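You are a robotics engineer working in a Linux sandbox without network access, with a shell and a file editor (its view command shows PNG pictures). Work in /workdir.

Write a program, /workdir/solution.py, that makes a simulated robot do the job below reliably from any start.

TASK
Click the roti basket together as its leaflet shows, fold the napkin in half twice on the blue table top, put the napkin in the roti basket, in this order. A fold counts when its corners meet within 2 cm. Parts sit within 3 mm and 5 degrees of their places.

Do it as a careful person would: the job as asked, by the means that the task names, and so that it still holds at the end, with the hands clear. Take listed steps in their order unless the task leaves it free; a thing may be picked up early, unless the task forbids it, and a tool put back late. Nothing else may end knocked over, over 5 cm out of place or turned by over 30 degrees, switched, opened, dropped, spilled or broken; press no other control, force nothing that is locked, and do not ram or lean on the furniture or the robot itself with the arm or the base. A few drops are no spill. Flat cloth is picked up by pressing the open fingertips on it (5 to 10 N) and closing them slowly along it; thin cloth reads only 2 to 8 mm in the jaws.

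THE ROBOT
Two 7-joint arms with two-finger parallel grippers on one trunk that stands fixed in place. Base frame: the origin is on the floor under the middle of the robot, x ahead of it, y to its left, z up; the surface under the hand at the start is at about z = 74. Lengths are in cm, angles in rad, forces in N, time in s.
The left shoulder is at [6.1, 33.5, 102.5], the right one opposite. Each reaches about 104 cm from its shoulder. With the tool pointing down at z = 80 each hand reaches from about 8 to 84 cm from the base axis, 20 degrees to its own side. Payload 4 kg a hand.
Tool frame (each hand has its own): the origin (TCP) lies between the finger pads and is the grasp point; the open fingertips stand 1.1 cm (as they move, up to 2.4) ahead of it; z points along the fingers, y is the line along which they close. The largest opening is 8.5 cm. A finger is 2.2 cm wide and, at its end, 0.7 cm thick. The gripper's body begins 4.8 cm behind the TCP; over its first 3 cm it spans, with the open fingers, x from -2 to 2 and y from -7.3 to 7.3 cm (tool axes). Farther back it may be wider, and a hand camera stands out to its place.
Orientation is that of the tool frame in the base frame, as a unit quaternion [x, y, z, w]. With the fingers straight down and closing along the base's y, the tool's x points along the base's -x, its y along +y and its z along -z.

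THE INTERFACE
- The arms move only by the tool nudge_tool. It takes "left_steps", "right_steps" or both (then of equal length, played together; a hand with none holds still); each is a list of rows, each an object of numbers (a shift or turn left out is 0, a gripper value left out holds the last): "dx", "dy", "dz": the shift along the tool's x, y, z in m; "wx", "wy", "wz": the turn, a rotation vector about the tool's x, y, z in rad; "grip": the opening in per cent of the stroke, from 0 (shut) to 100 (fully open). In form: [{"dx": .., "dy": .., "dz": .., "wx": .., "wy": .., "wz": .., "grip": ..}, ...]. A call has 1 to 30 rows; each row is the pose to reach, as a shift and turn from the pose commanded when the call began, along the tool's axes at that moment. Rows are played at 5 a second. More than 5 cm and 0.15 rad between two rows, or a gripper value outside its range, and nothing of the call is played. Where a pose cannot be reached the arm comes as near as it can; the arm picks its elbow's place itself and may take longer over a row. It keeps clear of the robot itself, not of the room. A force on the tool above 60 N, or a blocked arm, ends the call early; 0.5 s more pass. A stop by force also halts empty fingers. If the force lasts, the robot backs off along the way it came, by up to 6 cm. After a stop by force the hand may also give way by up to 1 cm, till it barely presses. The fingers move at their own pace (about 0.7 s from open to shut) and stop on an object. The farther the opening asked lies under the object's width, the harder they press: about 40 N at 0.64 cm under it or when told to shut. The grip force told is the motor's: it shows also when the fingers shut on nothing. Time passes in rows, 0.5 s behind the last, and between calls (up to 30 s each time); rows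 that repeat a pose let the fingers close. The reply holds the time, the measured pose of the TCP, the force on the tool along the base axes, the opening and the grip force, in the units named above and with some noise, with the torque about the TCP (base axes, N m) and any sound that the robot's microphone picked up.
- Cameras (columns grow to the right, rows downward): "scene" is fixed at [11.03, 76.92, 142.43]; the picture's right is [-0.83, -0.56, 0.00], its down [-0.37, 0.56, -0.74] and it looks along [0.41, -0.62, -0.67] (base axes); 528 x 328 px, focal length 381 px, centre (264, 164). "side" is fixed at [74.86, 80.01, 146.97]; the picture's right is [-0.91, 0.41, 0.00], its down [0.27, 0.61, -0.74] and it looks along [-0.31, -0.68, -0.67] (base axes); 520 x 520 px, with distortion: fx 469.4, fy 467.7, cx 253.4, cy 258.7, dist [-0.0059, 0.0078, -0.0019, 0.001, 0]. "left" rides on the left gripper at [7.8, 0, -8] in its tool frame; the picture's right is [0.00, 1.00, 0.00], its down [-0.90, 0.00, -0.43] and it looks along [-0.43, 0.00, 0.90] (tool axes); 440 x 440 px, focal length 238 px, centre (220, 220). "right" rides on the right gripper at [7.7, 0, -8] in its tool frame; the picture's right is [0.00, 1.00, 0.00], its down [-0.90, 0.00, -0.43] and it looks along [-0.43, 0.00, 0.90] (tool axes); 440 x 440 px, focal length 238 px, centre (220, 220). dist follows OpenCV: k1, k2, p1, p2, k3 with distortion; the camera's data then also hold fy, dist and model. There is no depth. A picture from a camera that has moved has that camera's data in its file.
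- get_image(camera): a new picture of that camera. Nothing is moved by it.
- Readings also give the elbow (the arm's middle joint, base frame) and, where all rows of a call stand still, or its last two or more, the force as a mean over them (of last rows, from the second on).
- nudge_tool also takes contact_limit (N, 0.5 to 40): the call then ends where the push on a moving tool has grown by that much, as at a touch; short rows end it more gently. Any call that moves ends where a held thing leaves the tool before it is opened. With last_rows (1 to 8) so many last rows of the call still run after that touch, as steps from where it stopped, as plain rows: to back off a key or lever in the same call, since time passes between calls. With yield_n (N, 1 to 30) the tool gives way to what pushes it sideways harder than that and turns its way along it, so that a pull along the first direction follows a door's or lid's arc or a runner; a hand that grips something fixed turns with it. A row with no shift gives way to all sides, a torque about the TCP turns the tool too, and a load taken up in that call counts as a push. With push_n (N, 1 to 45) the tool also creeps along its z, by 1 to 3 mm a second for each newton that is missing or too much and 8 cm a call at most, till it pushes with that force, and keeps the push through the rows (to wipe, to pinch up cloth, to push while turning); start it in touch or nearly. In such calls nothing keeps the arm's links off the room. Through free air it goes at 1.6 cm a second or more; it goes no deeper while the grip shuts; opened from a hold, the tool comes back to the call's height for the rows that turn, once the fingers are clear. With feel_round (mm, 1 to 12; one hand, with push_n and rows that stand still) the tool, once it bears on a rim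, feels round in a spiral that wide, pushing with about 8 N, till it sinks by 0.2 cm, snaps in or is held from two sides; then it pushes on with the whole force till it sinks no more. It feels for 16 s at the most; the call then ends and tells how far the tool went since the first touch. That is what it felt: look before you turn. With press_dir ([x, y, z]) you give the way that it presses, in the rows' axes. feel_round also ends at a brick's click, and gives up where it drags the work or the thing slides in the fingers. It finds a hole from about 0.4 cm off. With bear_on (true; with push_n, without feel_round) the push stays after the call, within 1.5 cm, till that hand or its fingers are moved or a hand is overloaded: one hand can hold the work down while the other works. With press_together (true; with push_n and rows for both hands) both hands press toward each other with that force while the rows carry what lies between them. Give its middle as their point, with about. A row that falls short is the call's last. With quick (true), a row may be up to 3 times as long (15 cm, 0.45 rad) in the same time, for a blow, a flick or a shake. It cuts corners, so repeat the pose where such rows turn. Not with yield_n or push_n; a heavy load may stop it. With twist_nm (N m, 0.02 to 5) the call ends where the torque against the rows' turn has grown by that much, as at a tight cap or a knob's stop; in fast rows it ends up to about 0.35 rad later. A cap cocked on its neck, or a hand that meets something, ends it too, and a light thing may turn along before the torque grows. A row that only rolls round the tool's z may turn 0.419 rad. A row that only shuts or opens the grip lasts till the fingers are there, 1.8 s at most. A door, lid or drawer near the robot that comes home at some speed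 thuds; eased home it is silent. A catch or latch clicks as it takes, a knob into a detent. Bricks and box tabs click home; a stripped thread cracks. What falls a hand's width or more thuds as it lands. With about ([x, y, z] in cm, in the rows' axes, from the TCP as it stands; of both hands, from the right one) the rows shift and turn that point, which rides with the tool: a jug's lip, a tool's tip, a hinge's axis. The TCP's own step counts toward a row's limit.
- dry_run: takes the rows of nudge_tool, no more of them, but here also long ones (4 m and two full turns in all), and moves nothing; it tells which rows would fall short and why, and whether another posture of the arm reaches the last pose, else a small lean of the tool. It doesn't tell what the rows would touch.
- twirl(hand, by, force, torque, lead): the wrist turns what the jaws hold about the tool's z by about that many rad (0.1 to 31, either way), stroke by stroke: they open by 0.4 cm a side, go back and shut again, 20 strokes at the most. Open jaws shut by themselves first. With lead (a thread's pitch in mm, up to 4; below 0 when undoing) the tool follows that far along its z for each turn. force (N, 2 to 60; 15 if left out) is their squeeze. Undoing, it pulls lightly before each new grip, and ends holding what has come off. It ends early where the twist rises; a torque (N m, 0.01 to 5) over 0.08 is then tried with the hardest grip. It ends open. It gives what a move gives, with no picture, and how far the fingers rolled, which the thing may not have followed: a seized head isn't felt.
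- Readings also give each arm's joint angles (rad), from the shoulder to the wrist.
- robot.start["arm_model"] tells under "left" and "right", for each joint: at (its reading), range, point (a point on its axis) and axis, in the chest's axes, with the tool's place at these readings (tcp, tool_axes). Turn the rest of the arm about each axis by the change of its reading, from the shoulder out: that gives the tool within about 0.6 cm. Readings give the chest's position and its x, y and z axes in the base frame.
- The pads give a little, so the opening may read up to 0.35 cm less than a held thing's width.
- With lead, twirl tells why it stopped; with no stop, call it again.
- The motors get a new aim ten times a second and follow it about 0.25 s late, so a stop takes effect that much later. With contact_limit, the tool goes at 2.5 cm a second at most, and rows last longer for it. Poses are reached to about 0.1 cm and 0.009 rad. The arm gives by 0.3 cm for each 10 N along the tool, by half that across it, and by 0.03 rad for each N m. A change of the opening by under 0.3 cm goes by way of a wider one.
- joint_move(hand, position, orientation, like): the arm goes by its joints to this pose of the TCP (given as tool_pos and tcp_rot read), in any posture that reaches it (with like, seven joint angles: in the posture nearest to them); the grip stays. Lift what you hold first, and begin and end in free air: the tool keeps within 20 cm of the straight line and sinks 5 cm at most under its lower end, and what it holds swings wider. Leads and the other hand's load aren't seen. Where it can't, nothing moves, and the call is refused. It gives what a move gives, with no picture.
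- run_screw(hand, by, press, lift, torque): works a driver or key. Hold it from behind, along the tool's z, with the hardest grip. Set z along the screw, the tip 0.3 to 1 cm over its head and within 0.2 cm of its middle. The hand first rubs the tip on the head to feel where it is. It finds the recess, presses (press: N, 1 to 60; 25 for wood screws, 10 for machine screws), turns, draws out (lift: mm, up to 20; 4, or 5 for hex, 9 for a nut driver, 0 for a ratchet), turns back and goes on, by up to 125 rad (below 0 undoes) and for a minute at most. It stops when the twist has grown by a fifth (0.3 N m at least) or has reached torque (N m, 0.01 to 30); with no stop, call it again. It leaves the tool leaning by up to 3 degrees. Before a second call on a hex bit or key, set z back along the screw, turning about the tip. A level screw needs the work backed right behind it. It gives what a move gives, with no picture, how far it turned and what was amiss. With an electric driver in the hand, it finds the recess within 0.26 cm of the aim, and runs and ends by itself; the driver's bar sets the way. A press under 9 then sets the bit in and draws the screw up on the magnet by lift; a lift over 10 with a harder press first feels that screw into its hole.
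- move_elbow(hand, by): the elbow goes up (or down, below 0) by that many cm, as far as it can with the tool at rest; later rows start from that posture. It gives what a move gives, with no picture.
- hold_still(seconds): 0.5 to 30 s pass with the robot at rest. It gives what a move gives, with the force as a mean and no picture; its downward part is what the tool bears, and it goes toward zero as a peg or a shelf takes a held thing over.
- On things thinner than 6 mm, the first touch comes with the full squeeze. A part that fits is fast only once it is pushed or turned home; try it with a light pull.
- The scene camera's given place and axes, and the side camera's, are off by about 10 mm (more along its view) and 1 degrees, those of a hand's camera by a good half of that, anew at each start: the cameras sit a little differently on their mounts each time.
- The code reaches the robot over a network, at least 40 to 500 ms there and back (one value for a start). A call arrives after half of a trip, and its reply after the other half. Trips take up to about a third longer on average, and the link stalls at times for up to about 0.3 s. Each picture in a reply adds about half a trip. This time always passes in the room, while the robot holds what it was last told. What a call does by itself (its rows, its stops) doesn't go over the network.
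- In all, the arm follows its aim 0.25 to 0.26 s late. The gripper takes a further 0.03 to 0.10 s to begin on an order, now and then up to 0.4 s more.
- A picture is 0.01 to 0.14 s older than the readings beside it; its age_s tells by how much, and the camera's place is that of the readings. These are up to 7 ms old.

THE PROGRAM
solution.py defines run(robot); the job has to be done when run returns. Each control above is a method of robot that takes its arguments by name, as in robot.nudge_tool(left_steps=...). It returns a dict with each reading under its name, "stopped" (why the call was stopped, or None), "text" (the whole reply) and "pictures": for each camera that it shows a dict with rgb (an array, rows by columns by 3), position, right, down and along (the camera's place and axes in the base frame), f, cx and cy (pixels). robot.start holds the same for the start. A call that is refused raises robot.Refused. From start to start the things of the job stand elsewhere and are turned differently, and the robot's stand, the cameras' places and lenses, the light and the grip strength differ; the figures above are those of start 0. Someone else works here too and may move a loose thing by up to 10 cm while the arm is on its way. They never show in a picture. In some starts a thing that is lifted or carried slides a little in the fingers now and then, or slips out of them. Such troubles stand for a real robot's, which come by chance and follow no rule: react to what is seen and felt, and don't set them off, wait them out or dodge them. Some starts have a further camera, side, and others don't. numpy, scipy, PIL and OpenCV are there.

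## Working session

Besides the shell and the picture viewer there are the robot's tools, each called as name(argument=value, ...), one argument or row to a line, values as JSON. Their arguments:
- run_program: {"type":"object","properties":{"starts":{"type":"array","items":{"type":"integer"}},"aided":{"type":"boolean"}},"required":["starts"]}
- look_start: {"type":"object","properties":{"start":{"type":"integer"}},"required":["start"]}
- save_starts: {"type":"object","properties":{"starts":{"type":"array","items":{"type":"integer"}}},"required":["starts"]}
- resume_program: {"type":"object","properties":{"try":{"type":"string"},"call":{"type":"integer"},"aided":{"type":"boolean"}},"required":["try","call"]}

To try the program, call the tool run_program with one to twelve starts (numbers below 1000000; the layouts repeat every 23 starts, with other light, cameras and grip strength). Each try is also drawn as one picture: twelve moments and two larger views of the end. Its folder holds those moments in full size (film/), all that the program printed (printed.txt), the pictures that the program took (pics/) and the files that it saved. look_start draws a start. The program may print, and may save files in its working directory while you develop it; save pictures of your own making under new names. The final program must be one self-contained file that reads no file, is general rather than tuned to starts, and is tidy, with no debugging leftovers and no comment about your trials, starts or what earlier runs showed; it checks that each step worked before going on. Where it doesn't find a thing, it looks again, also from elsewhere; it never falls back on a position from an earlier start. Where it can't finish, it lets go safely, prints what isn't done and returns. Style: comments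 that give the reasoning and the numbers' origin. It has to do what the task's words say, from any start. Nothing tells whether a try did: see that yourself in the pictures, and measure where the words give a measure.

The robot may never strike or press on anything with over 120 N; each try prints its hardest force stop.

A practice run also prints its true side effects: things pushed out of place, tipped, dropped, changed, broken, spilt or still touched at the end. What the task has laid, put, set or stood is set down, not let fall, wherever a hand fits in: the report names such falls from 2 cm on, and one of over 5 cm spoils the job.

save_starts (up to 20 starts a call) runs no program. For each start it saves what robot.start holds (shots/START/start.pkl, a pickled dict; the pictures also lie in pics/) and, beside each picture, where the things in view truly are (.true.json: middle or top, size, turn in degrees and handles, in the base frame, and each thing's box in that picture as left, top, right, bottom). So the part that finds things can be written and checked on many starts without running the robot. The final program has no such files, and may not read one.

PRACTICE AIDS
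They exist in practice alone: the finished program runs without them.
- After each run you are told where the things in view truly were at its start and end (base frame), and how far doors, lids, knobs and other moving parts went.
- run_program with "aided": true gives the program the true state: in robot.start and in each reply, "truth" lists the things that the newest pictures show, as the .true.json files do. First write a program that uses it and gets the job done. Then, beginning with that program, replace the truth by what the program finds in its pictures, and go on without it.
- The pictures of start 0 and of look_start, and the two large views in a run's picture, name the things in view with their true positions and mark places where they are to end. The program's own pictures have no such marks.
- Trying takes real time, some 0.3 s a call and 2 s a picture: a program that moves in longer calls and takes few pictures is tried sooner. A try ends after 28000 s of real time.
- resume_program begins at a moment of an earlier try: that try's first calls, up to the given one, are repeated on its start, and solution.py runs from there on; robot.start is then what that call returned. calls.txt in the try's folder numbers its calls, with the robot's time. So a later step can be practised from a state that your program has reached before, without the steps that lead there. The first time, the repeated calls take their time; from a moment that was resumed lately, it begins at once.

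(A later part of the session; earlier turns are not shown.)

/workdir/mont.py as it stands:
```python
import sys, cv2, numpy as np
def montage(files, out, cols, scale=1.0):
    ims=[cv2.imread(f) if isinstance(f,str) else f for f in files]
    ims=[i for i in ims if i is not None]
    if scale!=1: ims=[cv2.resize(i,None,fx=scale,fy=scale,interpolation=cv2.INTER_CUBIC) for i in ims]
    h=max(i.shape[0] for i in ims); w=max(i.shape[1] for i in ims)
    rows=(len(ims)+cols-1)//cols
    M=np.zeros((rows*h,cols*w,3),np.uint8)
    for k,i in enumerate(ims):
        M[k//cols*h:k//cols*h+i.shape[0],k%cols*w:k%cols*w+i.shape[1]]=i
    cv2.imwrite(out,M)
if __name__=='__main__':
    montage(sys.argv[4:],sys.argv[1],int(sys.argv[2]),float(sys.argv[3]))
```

run_program(
  starts=[0],
  aided=true,
)

```text
start 0: the program ran to its end; ended at 48 s after 32 calls; force stops 0; side effects: none; picture: runs/004_start0/film.png
truly, at the start (base frame, cm): roti basket middle [57.6, -37.9, 76.2], turned -93.0 degrees; steam grid middle [49.2, 22.5, 74.8], turned 91.0 degrees; steam grid middle [48.7, 42.1, 74.8], turned 159.0 degrees; basket handle middle [68.0, 33.8, 77.2], turned -90.0 degrees; rim trim middle [43.7, -29.8, 74.6], turned -89.0 degrees; basket handle middle [68.0, 26.8, 77.2], turned -90.0 degrees; rim trim middle [74.8, -32.1, 74.6], turned -77.0 degrees; napkin middle [57.6, -2.8, 74.0], its own corners [[41.2, 12.2, 74.1], [42.6, -18.0, 74.1], [73.0, -17.3, 74.2], [71.6, 13.0, 74.1]], 100% lying open; blue table top top [70.0, -6.7, 74.0], turned -90.0 degrees; roti basket top [57.6, -37.9, 75.2], turned -93.0 degrees; roti basket leaflet middle [86.2, 4.4, 87.3], turned -90.0 degrees
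truly, at the end (base frame, cm): roti basket middle [57.6, -37.9, 76.2], turned -93.0 degrees; steam grid middle [49.2, 22.5, 74.8], turned 91.0 degrees; steam grid middle [48.7, 42.1, 74.8], turned 159.0 degrees; basket handle middle [68.0, 33.8, 77.2], turned -90.0 degrees; rim trim middle [43.7, -29.8, 74.6], turned -89.0 degrees; basket handle middle [68.0, 26.8, 77.2], turned -90.0 degrees; rim trim middle [74.8, -32.1, 74.6], turned -77.0 degrees; napkin middle [57.6, -2.8, 74.0], its own corners [[41.2, 12.2, 74.1], [42.6, -18.0, 74.1], [73.0, -17.3, 74.2], [71.6, 13.0, 74.1]], 100% lying open; blue table top top [70.0, -6.7, 74.0], turned -90.0 degrees; roti basket top [57.6, -37.9, 75.2], turned -93.0 degrees; roti basket leaflet middle [86.2, 4.4, 87.3], turned -90.0 degrees
dict_keys(['stopped', 'text', 't', 'left_tool_pos', 'left_tcp_rot', 'left_wrist_force', 'left_wrist_torque', 'left_opening', 'left_grasp_force', 'left_joint angles', 'left_elbow', 'right_tool_pos', 'right_tcp_rot', 'right_wrist_force', 'right_wrist_torque', 'right_opening', 'right_grasp_force', 'right_joint angles', 'right_elbow', "left joints allow a turn about the tool's z of", 'chest position', 'chest axes', 'truth', 'pictures']) t: 1.6
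left_tool_pos: [54.97, 3.91, 103.99]
left_tcp_rot: [0.0, 0.977, 0.001, 0.214]
left_wrist_force: [0.5, -0.5, 0.7]
left_wrist_torque: [-0.02, 0.01, 0.02]
left_opening: 8.52
left_grasp_force: 0.2
left_joint angles: [0.401, 0.435, -0.421, 1.457, 0.555, 1.025, 2.15]
left_elbow: [22.35, 26.91, 140.8]
right_tool_pos: [53.16, -33.27, 98.72]
right_tcp_rot: [0.0, 1.0, 0.0, 0.0]
right_wrist_force: [0.0, -0.8, -1.0]
right_wrist_torque: [-0.02, -0.01, 0.0]
right_opening: 8.53
right_grasp_force: 0.0
right_joint angles: [-0.632, 0.686, -1.124, 1.468, 0.621, 1.375, 2.62]
right_elbow: [26.15, -49.2, 135.23]
left joints allow a turn about the tool's z of: [1.047, -6.283]
chest position: [0.0, 0.0, 102.49]
chest axes: [[1.0, 0.0, 0.0], [0.0, 1.0, 0.0], [0.0, 0.0, 1.0]] dict_keys([])
[75.94, 18.15, 101.15] None
[76.21, 4.1, 101.03] None
[75.99, -0.6, 101.04] None
[69.09, -8.87, 89.89] None
[68.9, 3.71, 89.86] None
[69.05, 18.15, 90.03] None
```

```bash
cd /workdir; ls runs/004_start0 runs/004_start0/*/; cat runs/004_start0/calls.txt | head -40; cat > mm.py <<'E'
import sys,cv2
from mont import montage
ims=[cv2.rotate(cv2.imread(f),cv2.ROTATE_180) for f in sys.argv[4:]]
montage(ims,sys.argv[1],int(sys.argv[2]),float(sys.argv[3]))
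E
python3 mm.py v/m.png 3 1.4 runs/004_start0/leaf{1,2,3,6,5,4}.png
```

```text
runs/004_start0:
bas0.pkl
bas0.png
bas1.pkl
bas1.png
bas2.pkl
bas2.png
calls.txt
film
film.png
grid0.pkl
grid0.png
grid1.pkl
grid1.png
hand0.pkl
hand0.png
hand1.pkl
hand1.png
leaf0.pkl
leaf0.png
leaf1.pkl
leaf1.png
leaf2.pkl
leaf2.png
leaf3.pkl
leaf3.png
leaf4.pkl
leaf4.png
leaf5.pkl
leaf5.png
leaf6.pkl
leaf6.png
pics
printed.txt
solution.py
trim0.pkl
trim0.png

runs/004_start0/film/:
00_0s.png
01_7s.png
02_7s.png
03_12s.png
04_18s.png
05_23s.png
06_23s.png
07_31s.png
08_37s.png
09_43s.png
10_43s.png
11_48s.png

runs/004_start0/pics/:
000_left.json
000_left.png
000_right.json
000_right.png
000_scene.json
000_scene.png
000_side.json
000_side.png
002_left.json
002_left.png
004_left.json
004_left.png
007_left.json
007_left.png
009_left.json
009_left.png
012_left.json
012_left.png
014_left.json
014_left.png
017_left.json
017_left.png
020_left.json
020_left.png
023_left.json
023_left.png
026_left.json
026_left.png
028_left.json
028_left.png
031_right.json
031_right.png
033_right.json
033_right.png
036_right.json
036_right.png
038_right.json
038_right.png
1 1.6 s nudge_tool
2 1.9 s get_image
3 4.4 s nudge_tool
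4 4.8 s get_image
5 6.9 s nudge_tool
6 7.3 s get_image
7 9.2 s nudge_tool
8 9.5 s get_image
9 12.2 s nudge_tool
10 12.6 s get_image
11 15.2 s nudge_tool
12 15.7 s get_image
13 17.8 s nudge_tool
14 18.2 s get_image
15 20.9 s nudge_tool
16 22.6 s nudge_tool
17 23.0 s get_image
18 26.6 s nudge_tool
19 27.1 s get_image
20 30.6 s nudge_tool
21 31.0 s get_image
22 34.5 s nudge_tool
23 35.0 s get_image
24 37.1 s nudge_tool
25 37.5 s get_image
26 40.5 s nudge_tool
27 40.9 s get_image
28 43.2 s nudge_tool
29 43.7 s get_image
30 45.6 s nudge_tool
31 46.0 s get_image
32 48.2 s nudge_tool
```

View /workdir/v/m.png

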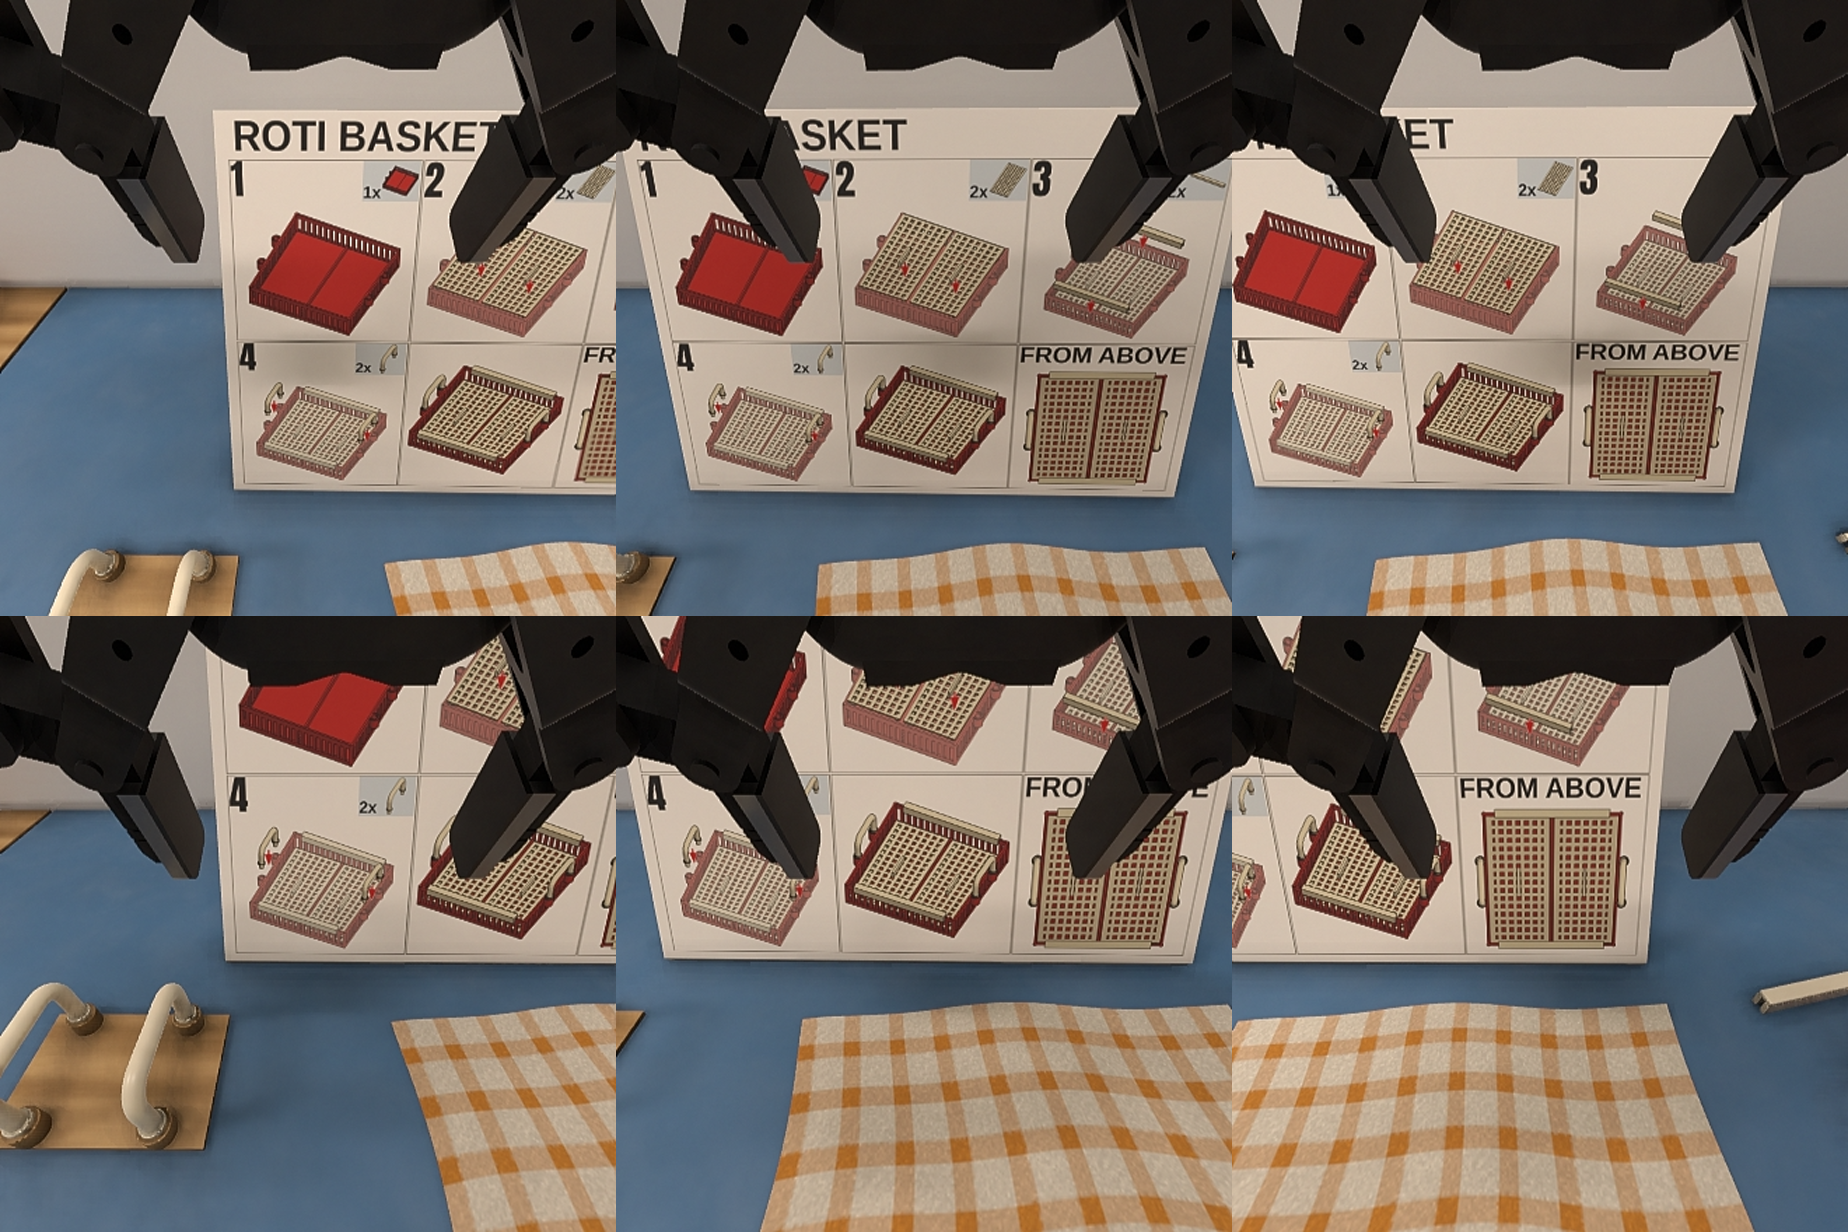

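```bash
cd /workdir; python3 mm.py v/m.png 2 2 runs/004_start0/{hand0,hand1,grid0,grid1}.png;python3 mm.py v/m2.png 2 2 runs/004_start0/{bas0,bas1,bas2,trim0}.png
```

```text
(no output)
```

View /workdir/v/m.png

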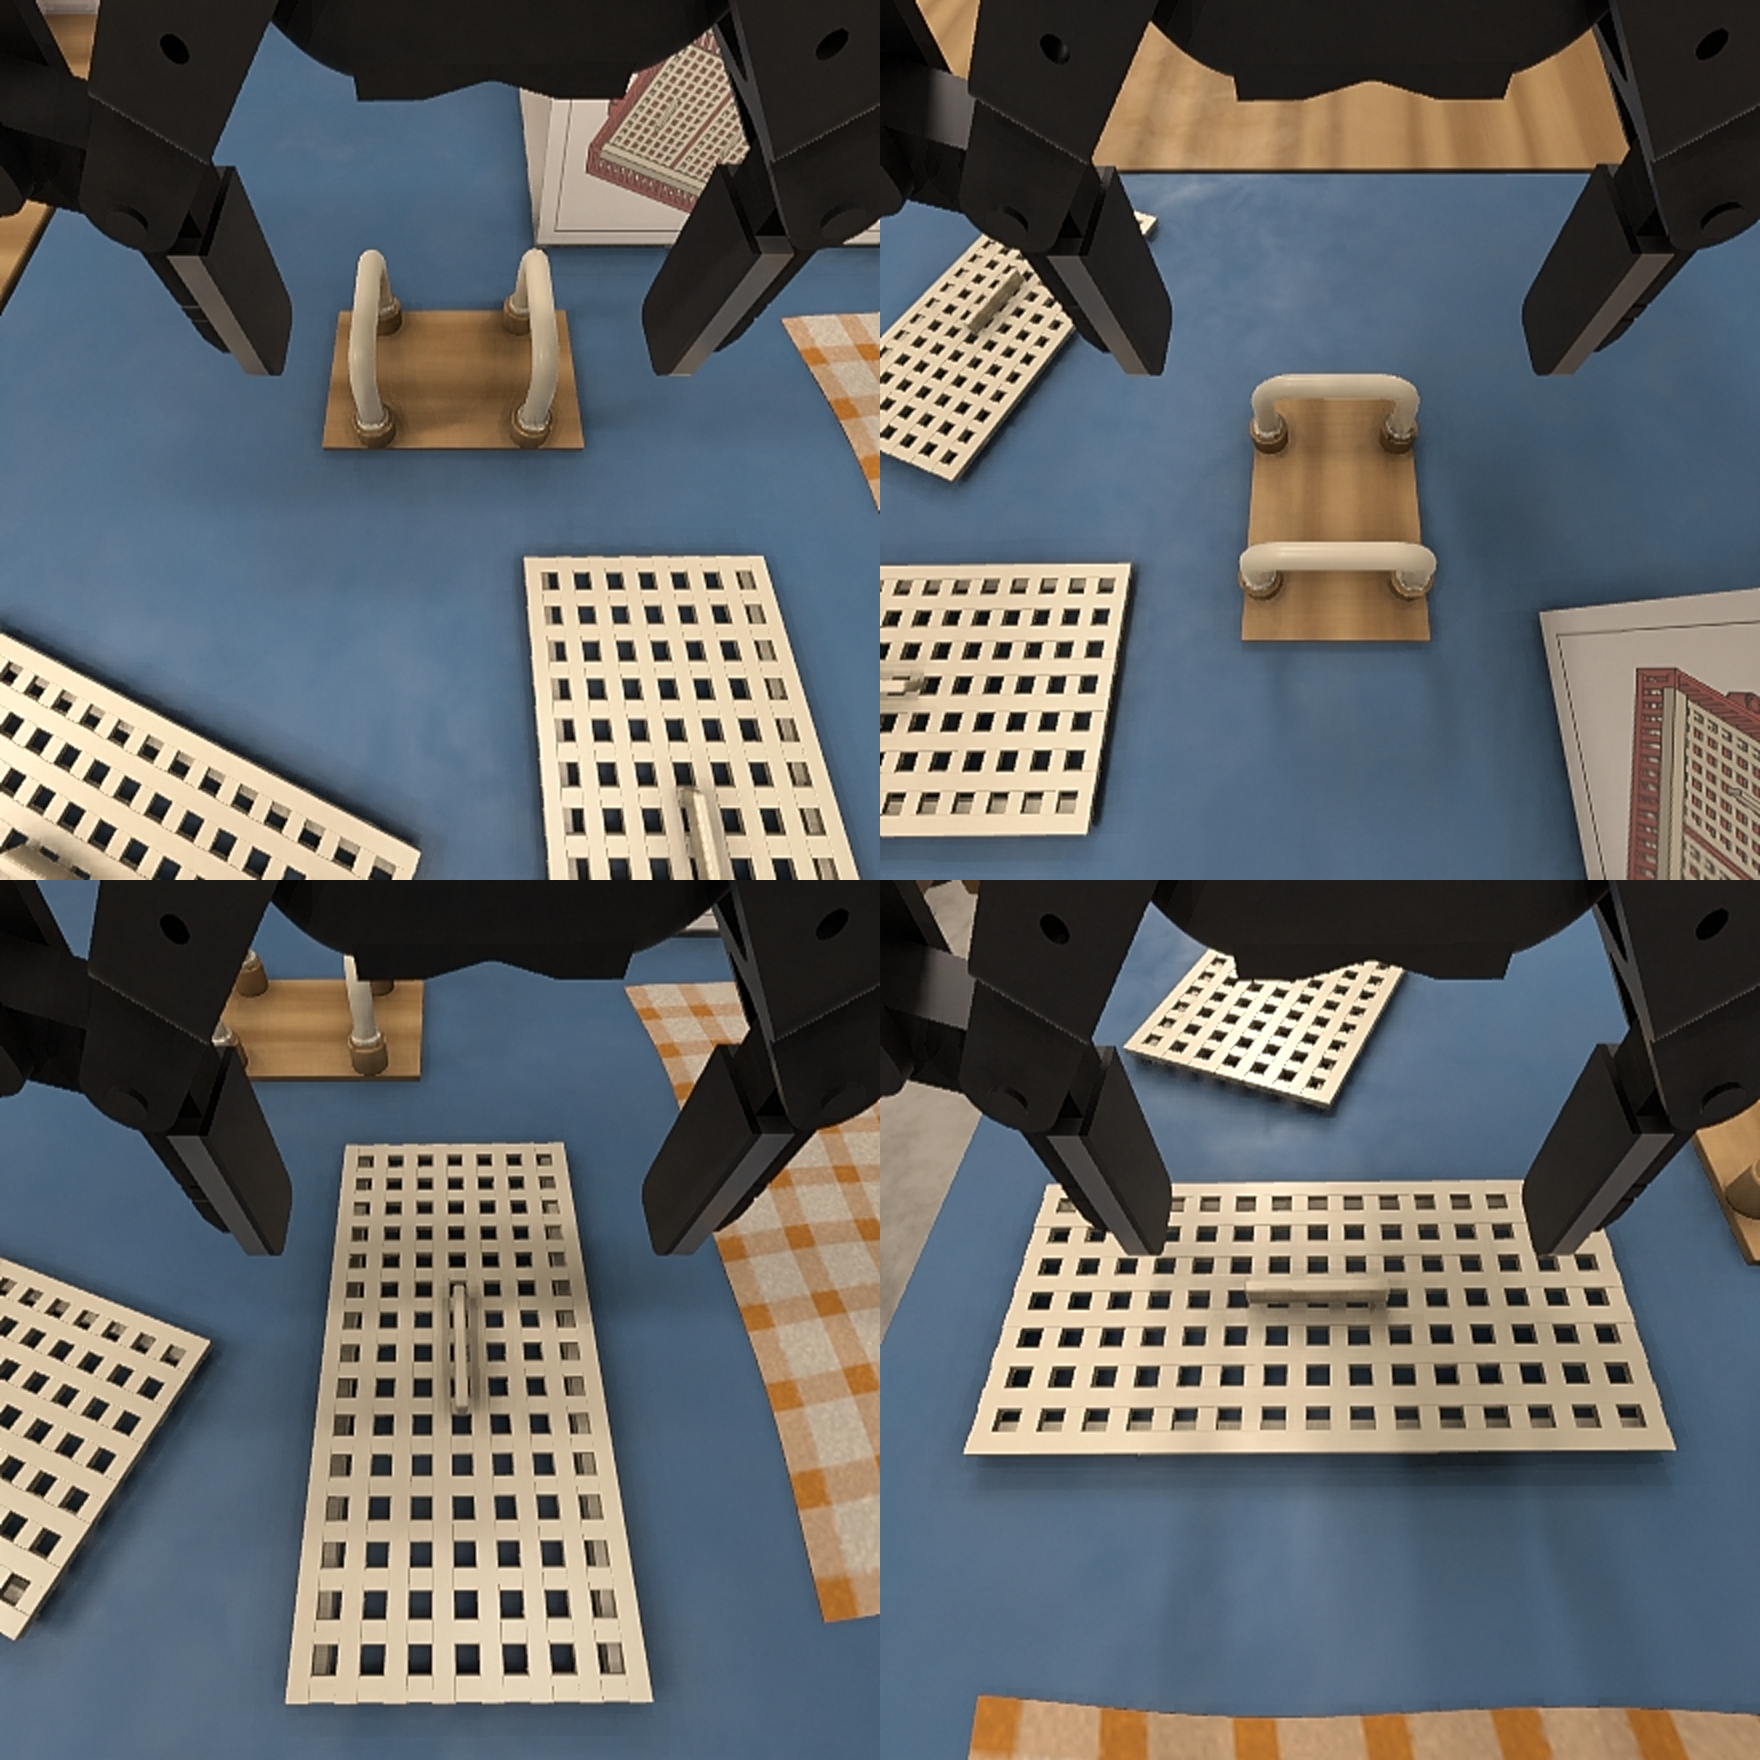

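View /workdir/v/m2.png

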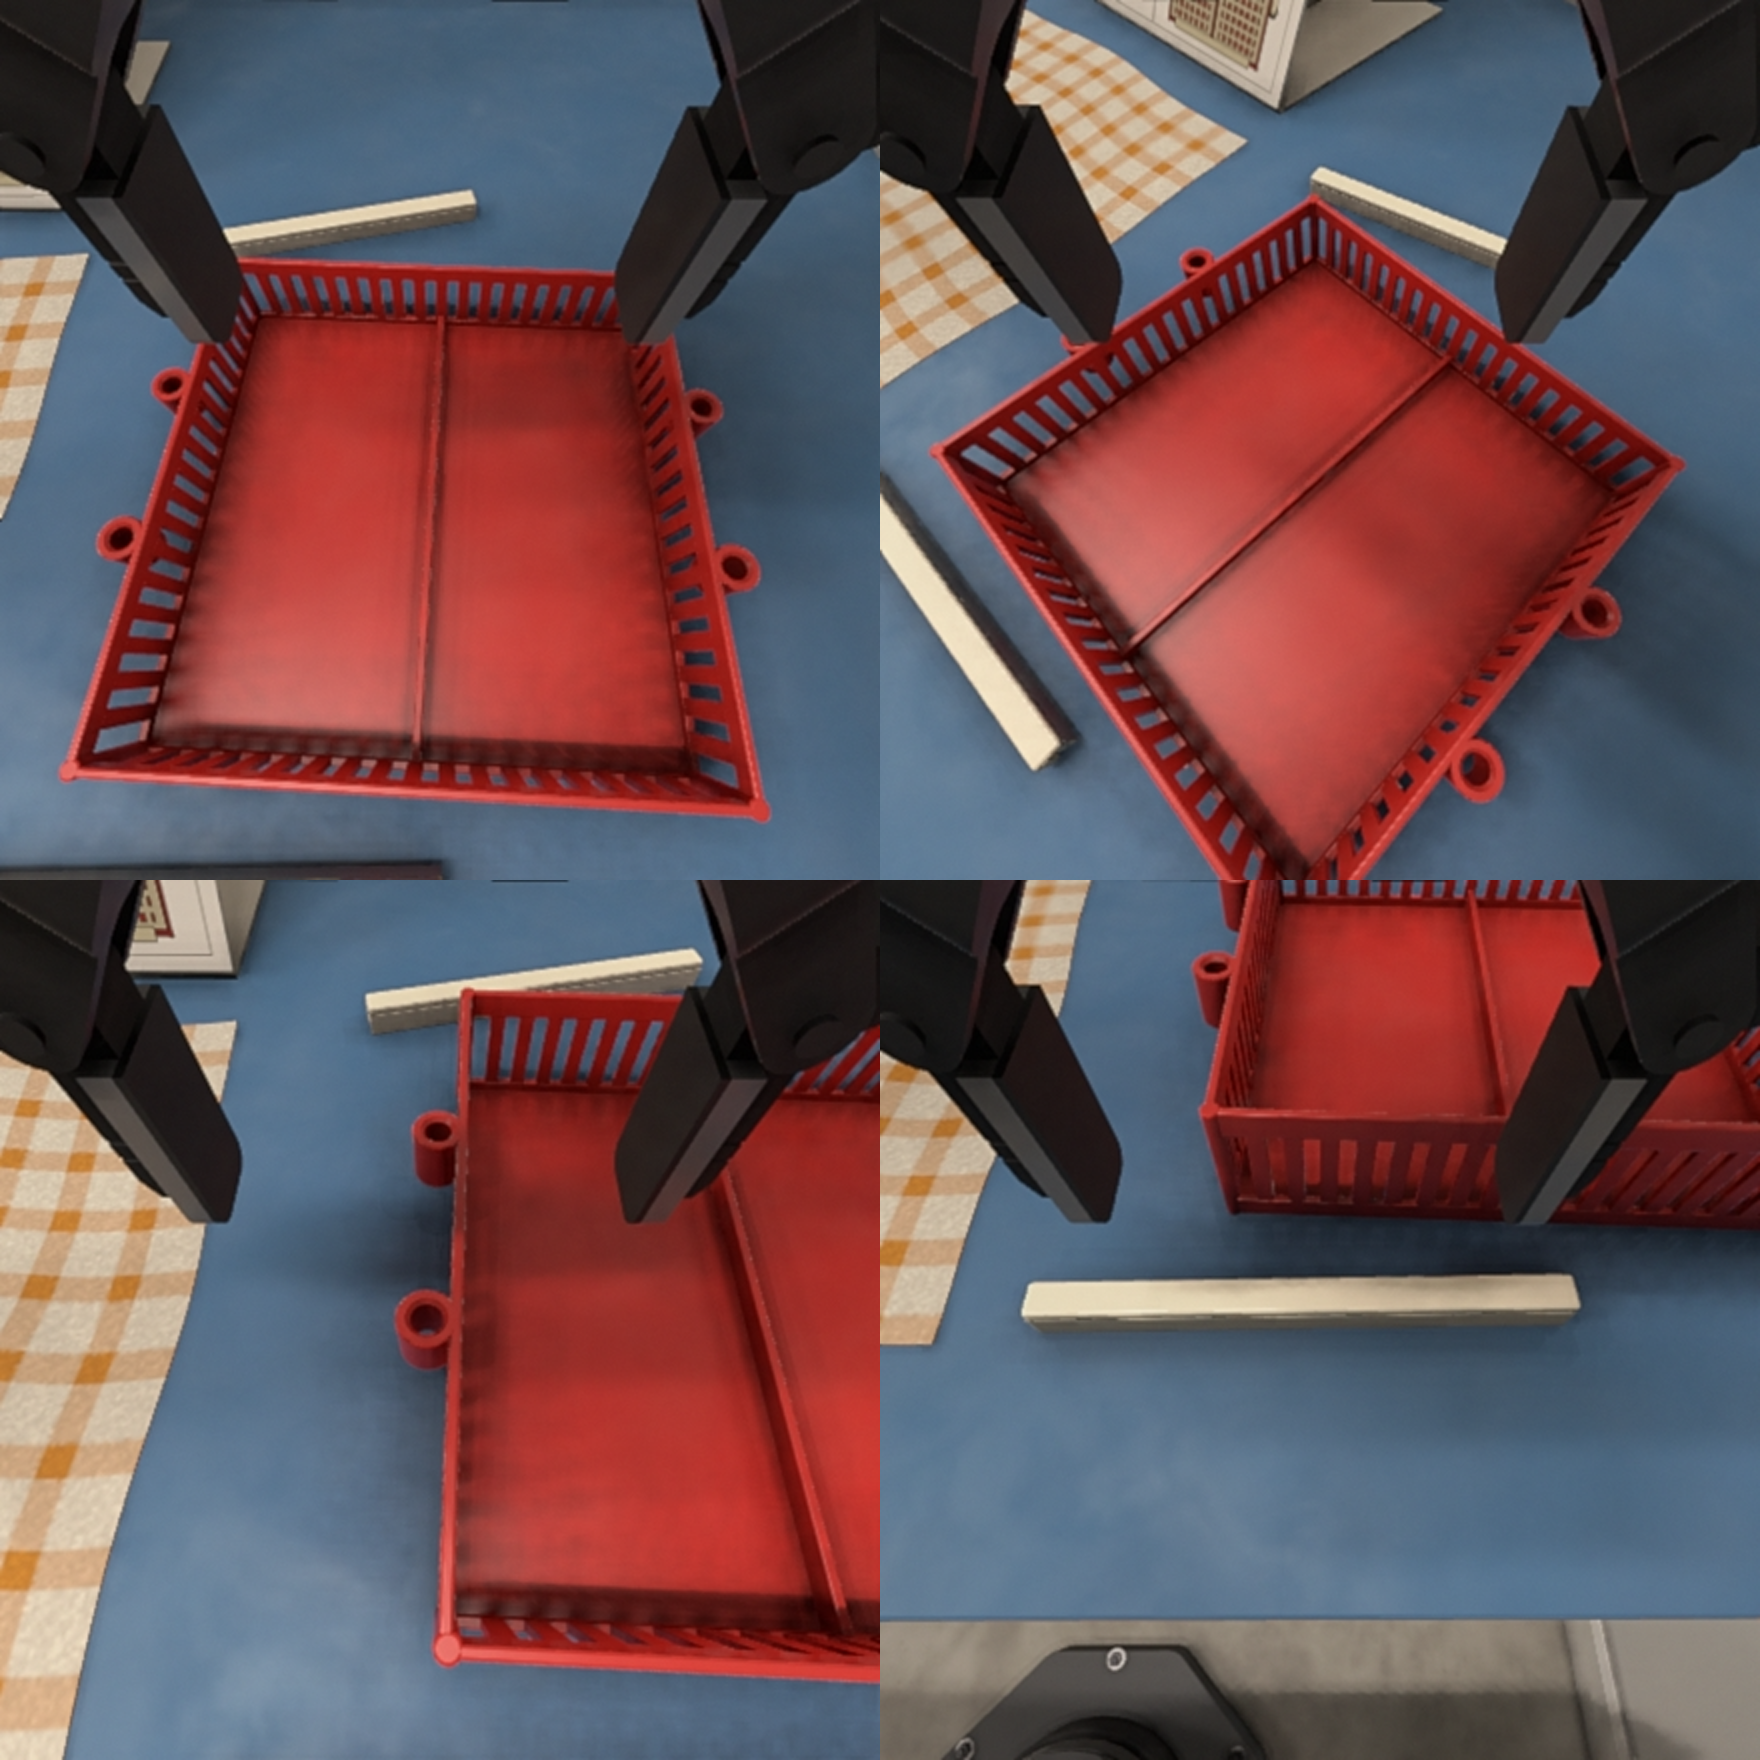

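```bash
cd /workdir; python3 -c "
import pickle,numpy as np
from scipy.spatial.transform import Rotation as Rot
for s in range(23):
    d=pickle.load(open(f'shots/{s}/start.pkl','rb'))
    o=[]
    for c in ('left','right'):
        p=d['pictures'][c]; R=Rot.from_quat(d[c+'_tcp_rot']).as_matrix()
        o.append((p['rgb'].shape[:2],p['f'],p['cx'],p.get('dist'),np.round(R.T@(p['position']-d[c+'_tool_pos']),1).tolist(),np.round(R.T@p['along'],2).tolist(), d[c+'_joint angles'][6]))
    p=d['pictures']['scene']
    print(s,*o,p['rgb'].shape[:2],p['f'],p['position'],'dist' in p)
"; python3 mm.py v/m.png 6 0.6 shots/{0,1,2,3,4,5,6,7,8,9,10,11}/pics/000_{left,right}.png
```

```text
0 ((440, 440), 237.6, 220.0, None, [7.8, -0.0, -7.9], [-0.43, -0.0, 0.9], 2.464) ((440, 440), 237.6, 220.0, None, [7.6, 0.0, -8.1], [-0.43, 0.0, 0.9], 2.62) (328, 528) 381.3 [ 11.03  76.92 142.43] False
1 ((440, 440), 237.6, 220.0, None, [7.8, 0.1, -8.0], [-0.43, 0.0, 0.9], 2.173) ((440, 440), 237.6, 220.0, None, [7.6, -0.1, -8.1], [-0.43, 0.0, 0.9], -2.538) (328, 528) 320.1 [ 32.61  77.1  138.71] False
2 ((440, 440), 237.6, 220.0, None, [7.7, 0.0, -8.0], [-0.43, 0.0, 0.9], 2.489) ((440, 440), 237.6, 220.0, None, [7.6, -0.1, -8.1], [-0.43, 0.0, 0.9], 2.456) (328, 528) 314.7 [ 16.36  63.45 159.44] False
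3 ((440, 440), 237.6, 220.0, None, [7.8, -0.1, -8.0], [-0.43, -0.0, 0.9], 2.524) ((440, 440), 237.6, 220.0, None, [7.6, 0.1, -8.1], [-0.43, -0.0, 0.9], 2.44) (328, 528) 290.6 [ 25.19  92.18 146.54] False
4 ((440, 440), 237.6, 220.0, None, [7.7, -0.1, -8.0], [-0.43, -0.0, 0.9], 2.52) ((440, 440), 237.6, 220.0, None, [7.7, 0.1, -8.0], [-0.43, -0.0, 0.9], -2.464) (328, 528) 315.4 [ 34.35  73.95 138.47] False
5 ((440, 440), 237.6, 220.0, None, [7.7, -0.1, -8.0], [-0.43, -0.0, 0.9], 2.599) ((440, 440), 237.6, 220.0, None, [7.7, 0.1, -8.0], [-0.43, 0.0, 0.9], 2.485) (328, 528) 349.4 [  8.99  81.85 143.04] False
6 ((440, 440), 237.6, 220.0, None, [7.8, 0.0, -8.0], [-0.43, 0.0, 0.9], 2.541) ((440, 440), 237.6, 220.0, None, [7.6, 0.0, -8.0], [-0.43, 0.0, 0.9], 2.47) (328, 528) 374.1 [  2.84  69.71 135.77] False
7 ((440, 440), 237.6, 220.0, None, [7.4, -0.1, -7.4], [-0.43, 0.0, 0.9], 2.468) ((440, 440), 237.6, 220.0, None, [7.7, 0.1, -8.0], [-0.43, 0.0, 0.9], 2.606) (328, 528) 383.2 [ 12.81  90.47 184.68] False
8 ((440, 440), 237.6, 220.0, None, [7.9, -0.1, -7.8], [-0.43, 0.0, 0.9], 2.522) ((440, 440), 237.6, 220.0, None, [7.8, 0.1, -8.0], [-0.43, -0.0, 0.9], -2.641) (328, 528) 302.1 [ 46.03  69.46 159.18] False
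9 ((440, 440), 237.6, 220.0, None, [7.8, 0.0, -7.9], [-0.43, -0.0, 0.9], -2.327) ((440, 440), 237.6, 220.0, None, [7.6, -0.1, -8.1], [-0.43, -0.0, 0.9], 2.498) (328, 528) 402.1 [ 87.2   69.28 164.32] False
10 ((440, 440), 237.6, 220.0, None, [7.7, -0.1, -8.0], [-0.43, -0.0, 0.9], 2.374) ((440, 440), 237.6, 220.0, None, [7.6, 0.1, -8.0], [-0.43, -0.0, 0.9], -2.555) (328, 528) 323.1 [ 12.24  89.09 148.47] False
11 ((440, 440), 237.6, 220.0, None, [7.7, 0.1, -8.0], [-0.43, -0.0, 0.9], 2.522) ((440, 440), 237.6, 220.0, None, [7.7, -0.1, -8.0], [-0.43, 0.0, 0.9], -2.433) (328, 528) 427.5 [ 42.27  94.98 175.11] False
12 ((440, 440), 237.6, 220.0, None, [7.7, -0.1, -8.0], [-0.43, -0.0, 0.9], 2.443) ((440, 440), 237.6, 220.0, None, [7.6, 0.1, -8.1], [-0.43, -0.0, 0.9], -2.62) (328, 528) 400.7 [ 44.73 101.68 183.73] False
13 ((440, 440), 237.6, 220.0, None, [7.7, -0.1, -7.9], [-0.43, -0.0, 0.9], 2.347) ((440, 440), 237.6, 220.0, None, [7.7, 0.1, -8.0], [-0.43, -0.0, 0.9], -2.623) (328, 528) 333.2 [ 94.69  40.06 165.7 ] False
14 ((440, 440), 237.6, 220.0, None, [7.6, -0.1, -8.0], [-0.43, 0.0, 0.9], 2.361) ((440, 440), 237.6, 220.0, None, [7.8, 0.1, -8.0], [-0.43, 0.0, 0.9], 2.477) (328, 528) 270.2 [ 22.09  67.62 158.14] False
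15 ((440, 440), 237.6, 220.0, None, [7.6, 0.1, -8.0], [-0.43, -0.0, 0.9], 2.248) ((440, 440), 237.6, 220.0, None, [7.8, -0.1, -8.0], [-0.43, -0.0, 0.9], -2.508) (328, 528) 298.9 [ 73.6   52.73 169.81] False
16 ((440, 440), 237.6, 220.0, None, [7.6, 0.1, -8.0], [-0.43, -0.0, 0.9], 2.218) ((440, 440), 237.6, 220.0, None, [7.8, -0.0, -8.1], [-0.43, -0.0, 0.9], -2.55) (328, 528) 313.3 [  7.4   71.   138.54] False
17 ((440, 440), 237.6, 220.0, None, [7.8, -0.0, -7.9], [-0.43, 0.0, 0.9], 2.484) ((440, 440), 237.6, 220.0, None, [7.6, 0.0, -8.0], [-0.43, 0.0, 0.9], -2.361) (328, 528) 298.9 [ 19.6   68.83 144.83] False
18 ((440, 440), 237.6, 220.0, None, [7.7, 0.1, -7.9], [-0.43, 0.0, 0.9], 2.519) ((440, 440), 237.6, 220.0, None, [7.7, -0.1, -8.0], [-0.43, 0.0, 0.9], -2.461) (328, 528) 338.2 [ 73.43  49.77 167.35] False
19 ((440, 440), 237.6, 220.0, None, [7.7, -0.1, -8.0], [-0.43, 0.0, 0.9], 2.4) ((440, 440), 237.6, 220.0, None, [7.7, 0.1, -8.0], [-0.43, 0.0, 0.9], -2.676) (328, 528) 327.4 [ 79.33  68.31 151.63] False
20 ((440, 440), 237.6, 220.0, None, [7.6, -0.1, -8.0], [-0.43, 0.0, 0.9], 2.255) ((440, 440), 237.6, 220.0, None, [7.8, 0.0, -8.0], [-0.43, 0.0, 0.9], -2.677) (328, 528) 450.6 [-31.09 123.69 188.  ] False
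21 ((440, 440), 237.6, 220.0, None, [7.8, -0.0, -8.0], [-0.43, 0.0, 0.9], 2.468) ((440, 440), 237.6, 220.0, None, [7.6, 0.0, -8.0], [-0.43, -0.0, 0.9], -2.431) (328, 528) 279.1 [ 30.54  75.15 157.52] False
22 ((440, 440), 237.6, 220.0, None, [7.8, -0.0, -8.0], [-0.43, -0.0, 0.9], 2.491) ((440, 440), 237.6, 220.0, None, [7.6, -0.0, -8.0], [-0.43, -0.0, 0.9], -2.677) (328, 528) 261.4 [ 86.83 -52.41 170.04] False
```

View /workdir/v/m.png

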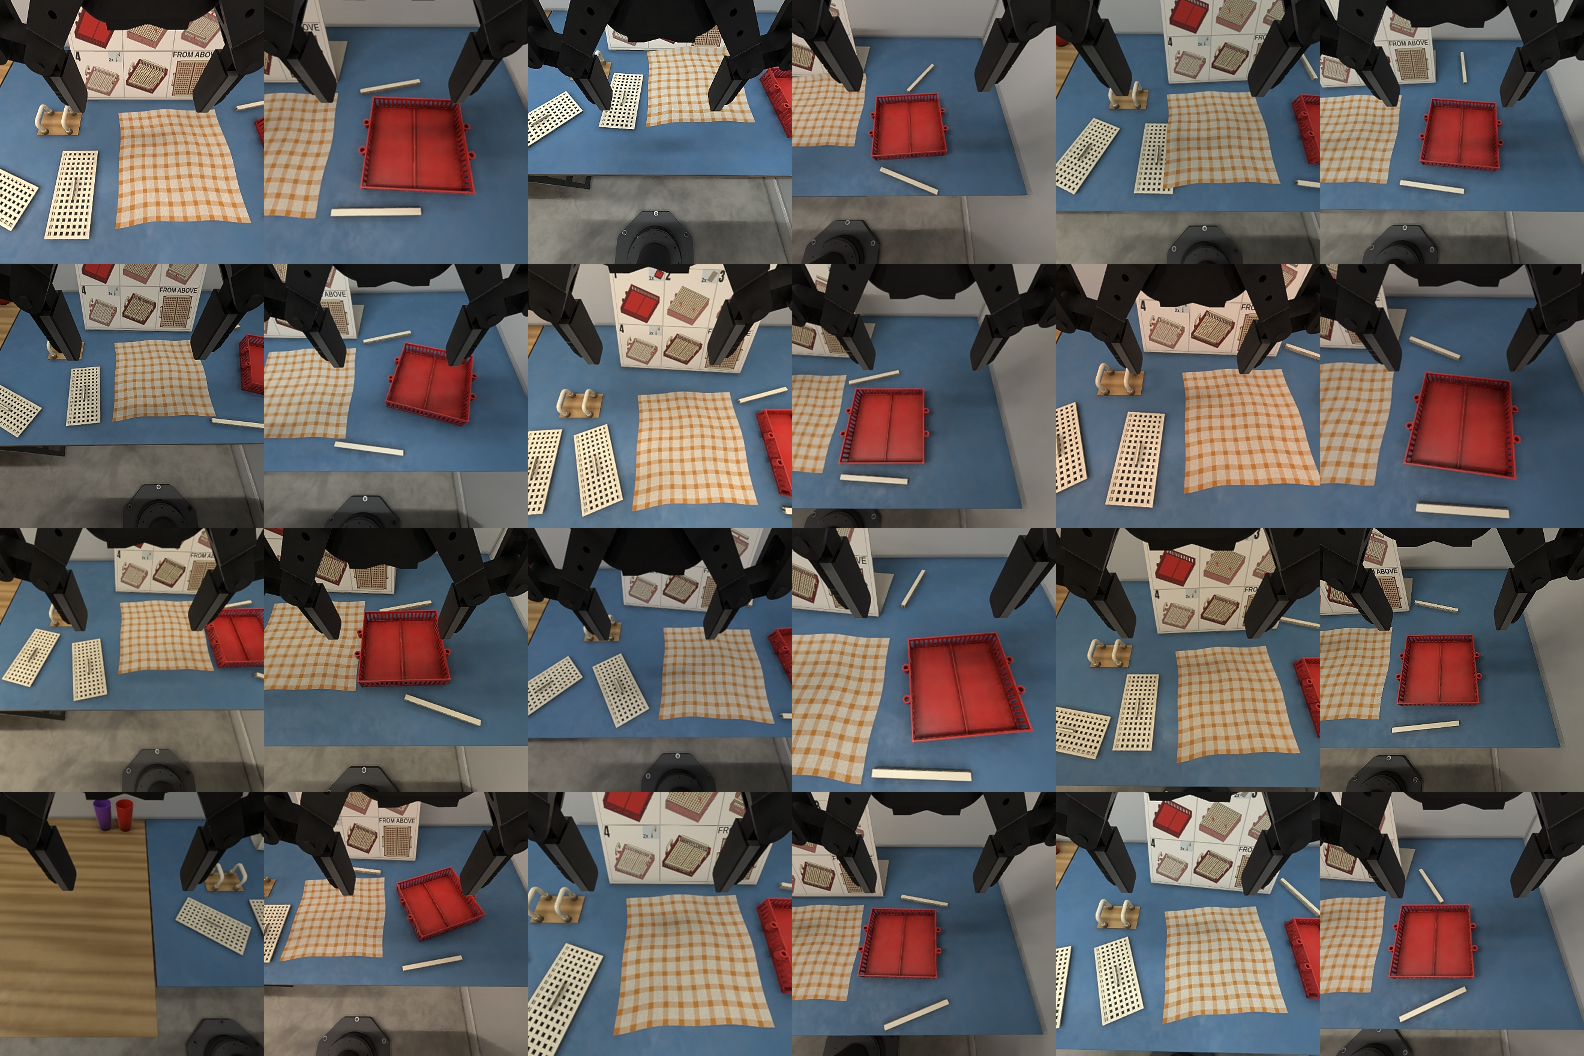

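```bash
cd /workdir; python3 -c "
import pickle,numpy as np,glob
from scipy.spatial.transform import Rotation as Rot
for f in sorted(glob.glob('runs/004_start0/*.pkl')):
    d=pickle.load(open(f,'rb')); p=d['pic']
    h='right' if 'bas' in f or 'trim' in f else 'left'
    P,R=d['pose'][h]
    C=np.c_[p['right'],p['down'],p['along']]
    print(f[-10:],h,np.round(R.T@(p['position']-P),2),np.round(Rot.from_matrix(R.T@C).as_euler('xyz',degrees=True),2),p['age_s'],P)
"; cat runs/004_start0/pics/002_left.json
```

```text
0/bas0.pkl right [ 7.7   0.07 -8.03] [-25.52  -0.12  90.07] 0.031 [ 58.06 -37.97  88.04]
0/bas1.pkl right [ 7.58 -0.   -8.06] [-2.544e+01 -6.000e-02  9.010e+01] 0.026 [ 57.77 -38.13  88.03]
0/bas2.pkl right [ 7.63  0.01 -7.99] [-25.46   0.1   89.91] 0.053 [ 56.88 -26.89  81.97]
/grid0.pkl left [ 7.76 -0.09 -7.92] [-2.535e+01 -8.000e-02  8.988e+01] 0.032 [50.   22.55 82.07]
/grid1.pkl left [ 7.84  0.04 -7.91] [-2.551e+01  5.000e-02  9.010e+01] 0.05 [49.97 22.32 79.98]
/hand0.pkl left [ 7.86 -0.08 -7.94] [-2.559e+01  3.000e-02  9.004e+01] 0.044 [61.8  30.03 85.96]
/hand1.pkl left [ 7.83  0.08 -7.89] [-2.544e+01  3.000e-02  9.006e+01] 0.03 [68.01 30.1  88.07]
/leaf0.pkl left [ 7.84 -0.1  -7.98] [-2.552e+01 -3.000e-02  9.010e+01] 0.033 [ 54.97   3.91 103.99]
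/leaf1.pkl left [ 7.83 -0.03 -7.92] [-2.574e+01  6.000e-02  8.985e+01] 0.037 [ 75.94  18.15 101.15]
/leaf2.pkl left [ 7.75 -0.12 -7.9 ] [-25.53  -0.14  89.98] 0.023 [ 76.21   4.1  101.03]
/leaf3.pkl left [ 7.83 -0.09 -7.94] [-25.48  -0.1   90.01] 0.033 [ 75.99  -0.6  101.04]
/leaf4.pkl left [ 7.81 -0.11 -7.95] [-25.42  -0.1   89.93] 0.024 [69.09 -8.87 89.89]
/leaf5.pkl left [ 7.81 -0.06 -7.92] [-2.551e+01 -5.000e-02  9.007e+01] 0.021 [68.9   3.71 89.86]
/leaf6.pkl left [ 7.85 -0.16 -7.91] [-2.543e+01  3.000e-02  9.006e+01] 0.028 [69.05 18.15 90.03]
/trim0.pkl right [ 7.58  0.11 -8.05] [-2.513e+01 -3.000e-02  9.001e+01] 0.056 [ 43.9  -30.21  80.9 ]
{"position": [44.51, 3.8, 107.96], "right": [0.0014, 1.0, 0.0022], "down": [0.6398, -0.0026, 0.7686], "along": [0.7686, 0.0004, -0.6398], "f": 237.6, "cx": 220.0, "cy": 220.0, "age_s": 0.033}
```

```bash
cd /workdir; df -h . | tail -1; cat > base.py <<'E'
import numpy as np, cv2, pickle, time
from scipy.spatial.transform import Rotation as Rot
SH={'left':np.array([6.1,33.5,102.5]),'right':np.array([6.1,-33.5,102.5])}
def unit(v): v=np.asarray(v,float); return v/np.linalg.norm(v)
def rz(d): return Rot.from_euler('z',d,degrees=True).as_matrix()
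def down(yaw=0.0, lean=0.0, roll=0.0):
    R0=np.diag([-1.,1.,-1.])
    return rz(yaw)@Rot.from_euler('y',-lean,degrees=True).as_matrix()@Rot.from_euler('x',roll,degrees=True).as_matrix()@R0
def wrist(h,p,R):
    w=p-31.0*R[:,2]; v=w-SH[h]; d=np.linalg.norm(v); u=v/d; dd=min(d,73.4)
    a=(42.1**2-31.4**2+dd*dd)/(2*dd); up=unit(np.array([0,0,1.])-u*u[2])
    e=SH[h]+a*u+np.sqrt(42.1**2-a*a)*up
    f=R.T@(w-e)
    return d, np.arctan2(f[1],f[0])*(1 if h=='left' else -1)*-1
class B:
    def __init__(s,robot):
        s.r=robot; s.last=robot.start; s.n=0; s.log=[]; s.truth=robot.start.get('truth')
    def pose(s,h):
        return np.array(s.last[h+'_tool_pos'],float), Rot.from_quat(s.last[h+'_tcp_rot']).as_matrix()
    def nudge(s,**k):
        s.last=s.r.nudge_tool(**k); return s.last
    def path(s,h,pp,RR,step,rstep=0.14):
        p0,R0=s.pose(h)
        w=Rot.from_matrix(R0.T@RR).as_rotvec()
        j=[wrist(h,p0+(pp-p0)*f,R0@Rot.from_rotvec(w*f).as_matrix())[1] for f in np.linspace(0,1,20)]
        j=np.unwrap(j); j+=2*np.pi*np.round((s.last[h+'_joint angles'][6]-j[0])/(2*np.pi))
        extra=0
        if abs(j[-1])>np.pi+0.2: extra=-np.sign(j[-1])*2*np.pi*(1 if h=='left' else -1)
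        z0,z1=R0[:,2],RR[:,2]; c=np.cross(z0,z1); sw=c/max(np.linalg.norm(c),1e-9)*np.arctan2(np.linalg.norm(c),z0@z1)
        tw=Rot.from_matrix((Rot.from_rotvec(sw).as_matrix()@R0).T@RR).as_rotvec()[2]+extra
        n=max(1,int(np.ceil(max(np.linalg.norm(pp-p0)/step,np.hypot(np.linalg.norm(sw),tw)/rstep))))
        return [(p0+(pp-p0)*f,Rot.from_rotvec(sw*f).as_matrix()@R0@Rot.from_rotvec([0,0,tw*f]).as_matrix()) for f in np.arange(1,n+1)/n]
    def rows(s,h,poses,grip=None):
        p0,R0=s.pose(h); out=[]
        for p,R in poses:
            r=dict(zip(('dx','dy','dz','wx','wy','wz'),map(float,np.r_[R0.T@(p-p0)/100,Rot.from_matrix(R0.T@R).as_rotvec()])))
            if grip is not None: r['grip']=float(grip)
            out.append(r)
        return out
    def move(s,h,p=None,R=None,grip=None,step=4.0,hold=0,**k):
        p0,R0=s.pose(h)
        P=s.path(h,p0 if p is None else np.array(p,float),R0 if R is None else R,step)
        P+=[P[-1]]*hold
        while P:
            n=len(P) if len(P)<=21 else 20
            s.nudge(**{h+'_steps':s.rows(h,P[:n],grip)},**k); P=P[n:]
            if s.last['stopped']: break
        return s.last
    def fine(s,h,p,R,grip=None):
        s.move(h,p,R,grip); return s.move(h,p,R)
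    def grip(s,h,g): return s.nudge(**{h+'_steps':[{'grip':g}]})
    def say(s,h,tag=''):
        r=s.last; extra=[l for l in r['text'].split('\n') if not l.startswith(('left_','right_','chest','t:','left j','right j'))]
        print(tag,r['t'],r[h+'_tool_pos'],r[h+'_tcp_rot'],'F',r[h+'_wrist_force'],'T',r[h+'_wrist_torque'],'op',r[h+'_opening'],r[h+'_grasp_force'],'j7',r[h+'_joint angles'][6],r['stopped'],extra)
    def pic(s,c,name=None):
        r=s.r.get_image(camera=c); p=r['pictures'][c]
        if r.get('truth'): s.truth=r['truth']
        if name:
            cv2.imwrite(name+'.png',p['rgb'][...,::-1])
            pickle.dump(dict(cam=c,pic=p,pose={h:s.pose(h) for h in('left','right')},truth=r.get('truth'),reply={k:v for k,v in r.items() if k!='pictures'},last={k:v for k,v in s.last.items() if k!='pictures'}),open(name+'.pkl','wb'))
        return p
E
cat > e2.py <<'E'
def run(robot):
    b=B(robot)
    for h in ('left','right'): print(h,wrist(h,*b.pose(h)),b.last[h+'_joint angles'])
    b.move('right',[45,-40,100],down(-40))
    c=np.array([57.6,-2.8,74.1])
    for h,yaws in (('left',[10,60,110,160,210,260]),('right',[-10,-60,-110,-160,-210,-260])):
        for i,y in enumerate(yaws):
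            for k,(lean,z) in enumerate([(0,84),(-15,90)] if i%2 else [(12,86)]):
                R=down(y,lean); p=np.array([53,-2.8,z])
                b.move(h,p,R); b.say(h); print(wrist(h,*b.pose(h)))
                b.pic(h,f'cal_{h}{i}{k}')
        for d in (0.02,0.05,0.1,0.2,-0.02,-0.05,-0.1,-0.2):
            b.nudge(**{h+'_steps':[{'dx':d/100}]}); b.say(h,d)
        b.move(h,[45,40 if h=='left' else -40,100],down(90 if h=='left' else -90))
    print(b.r.get_image(camera='left').keys())
E
cat base.py e2.py > solution.py
```

```text
/dev/vda        252G  1.5G   80G   2% /
```

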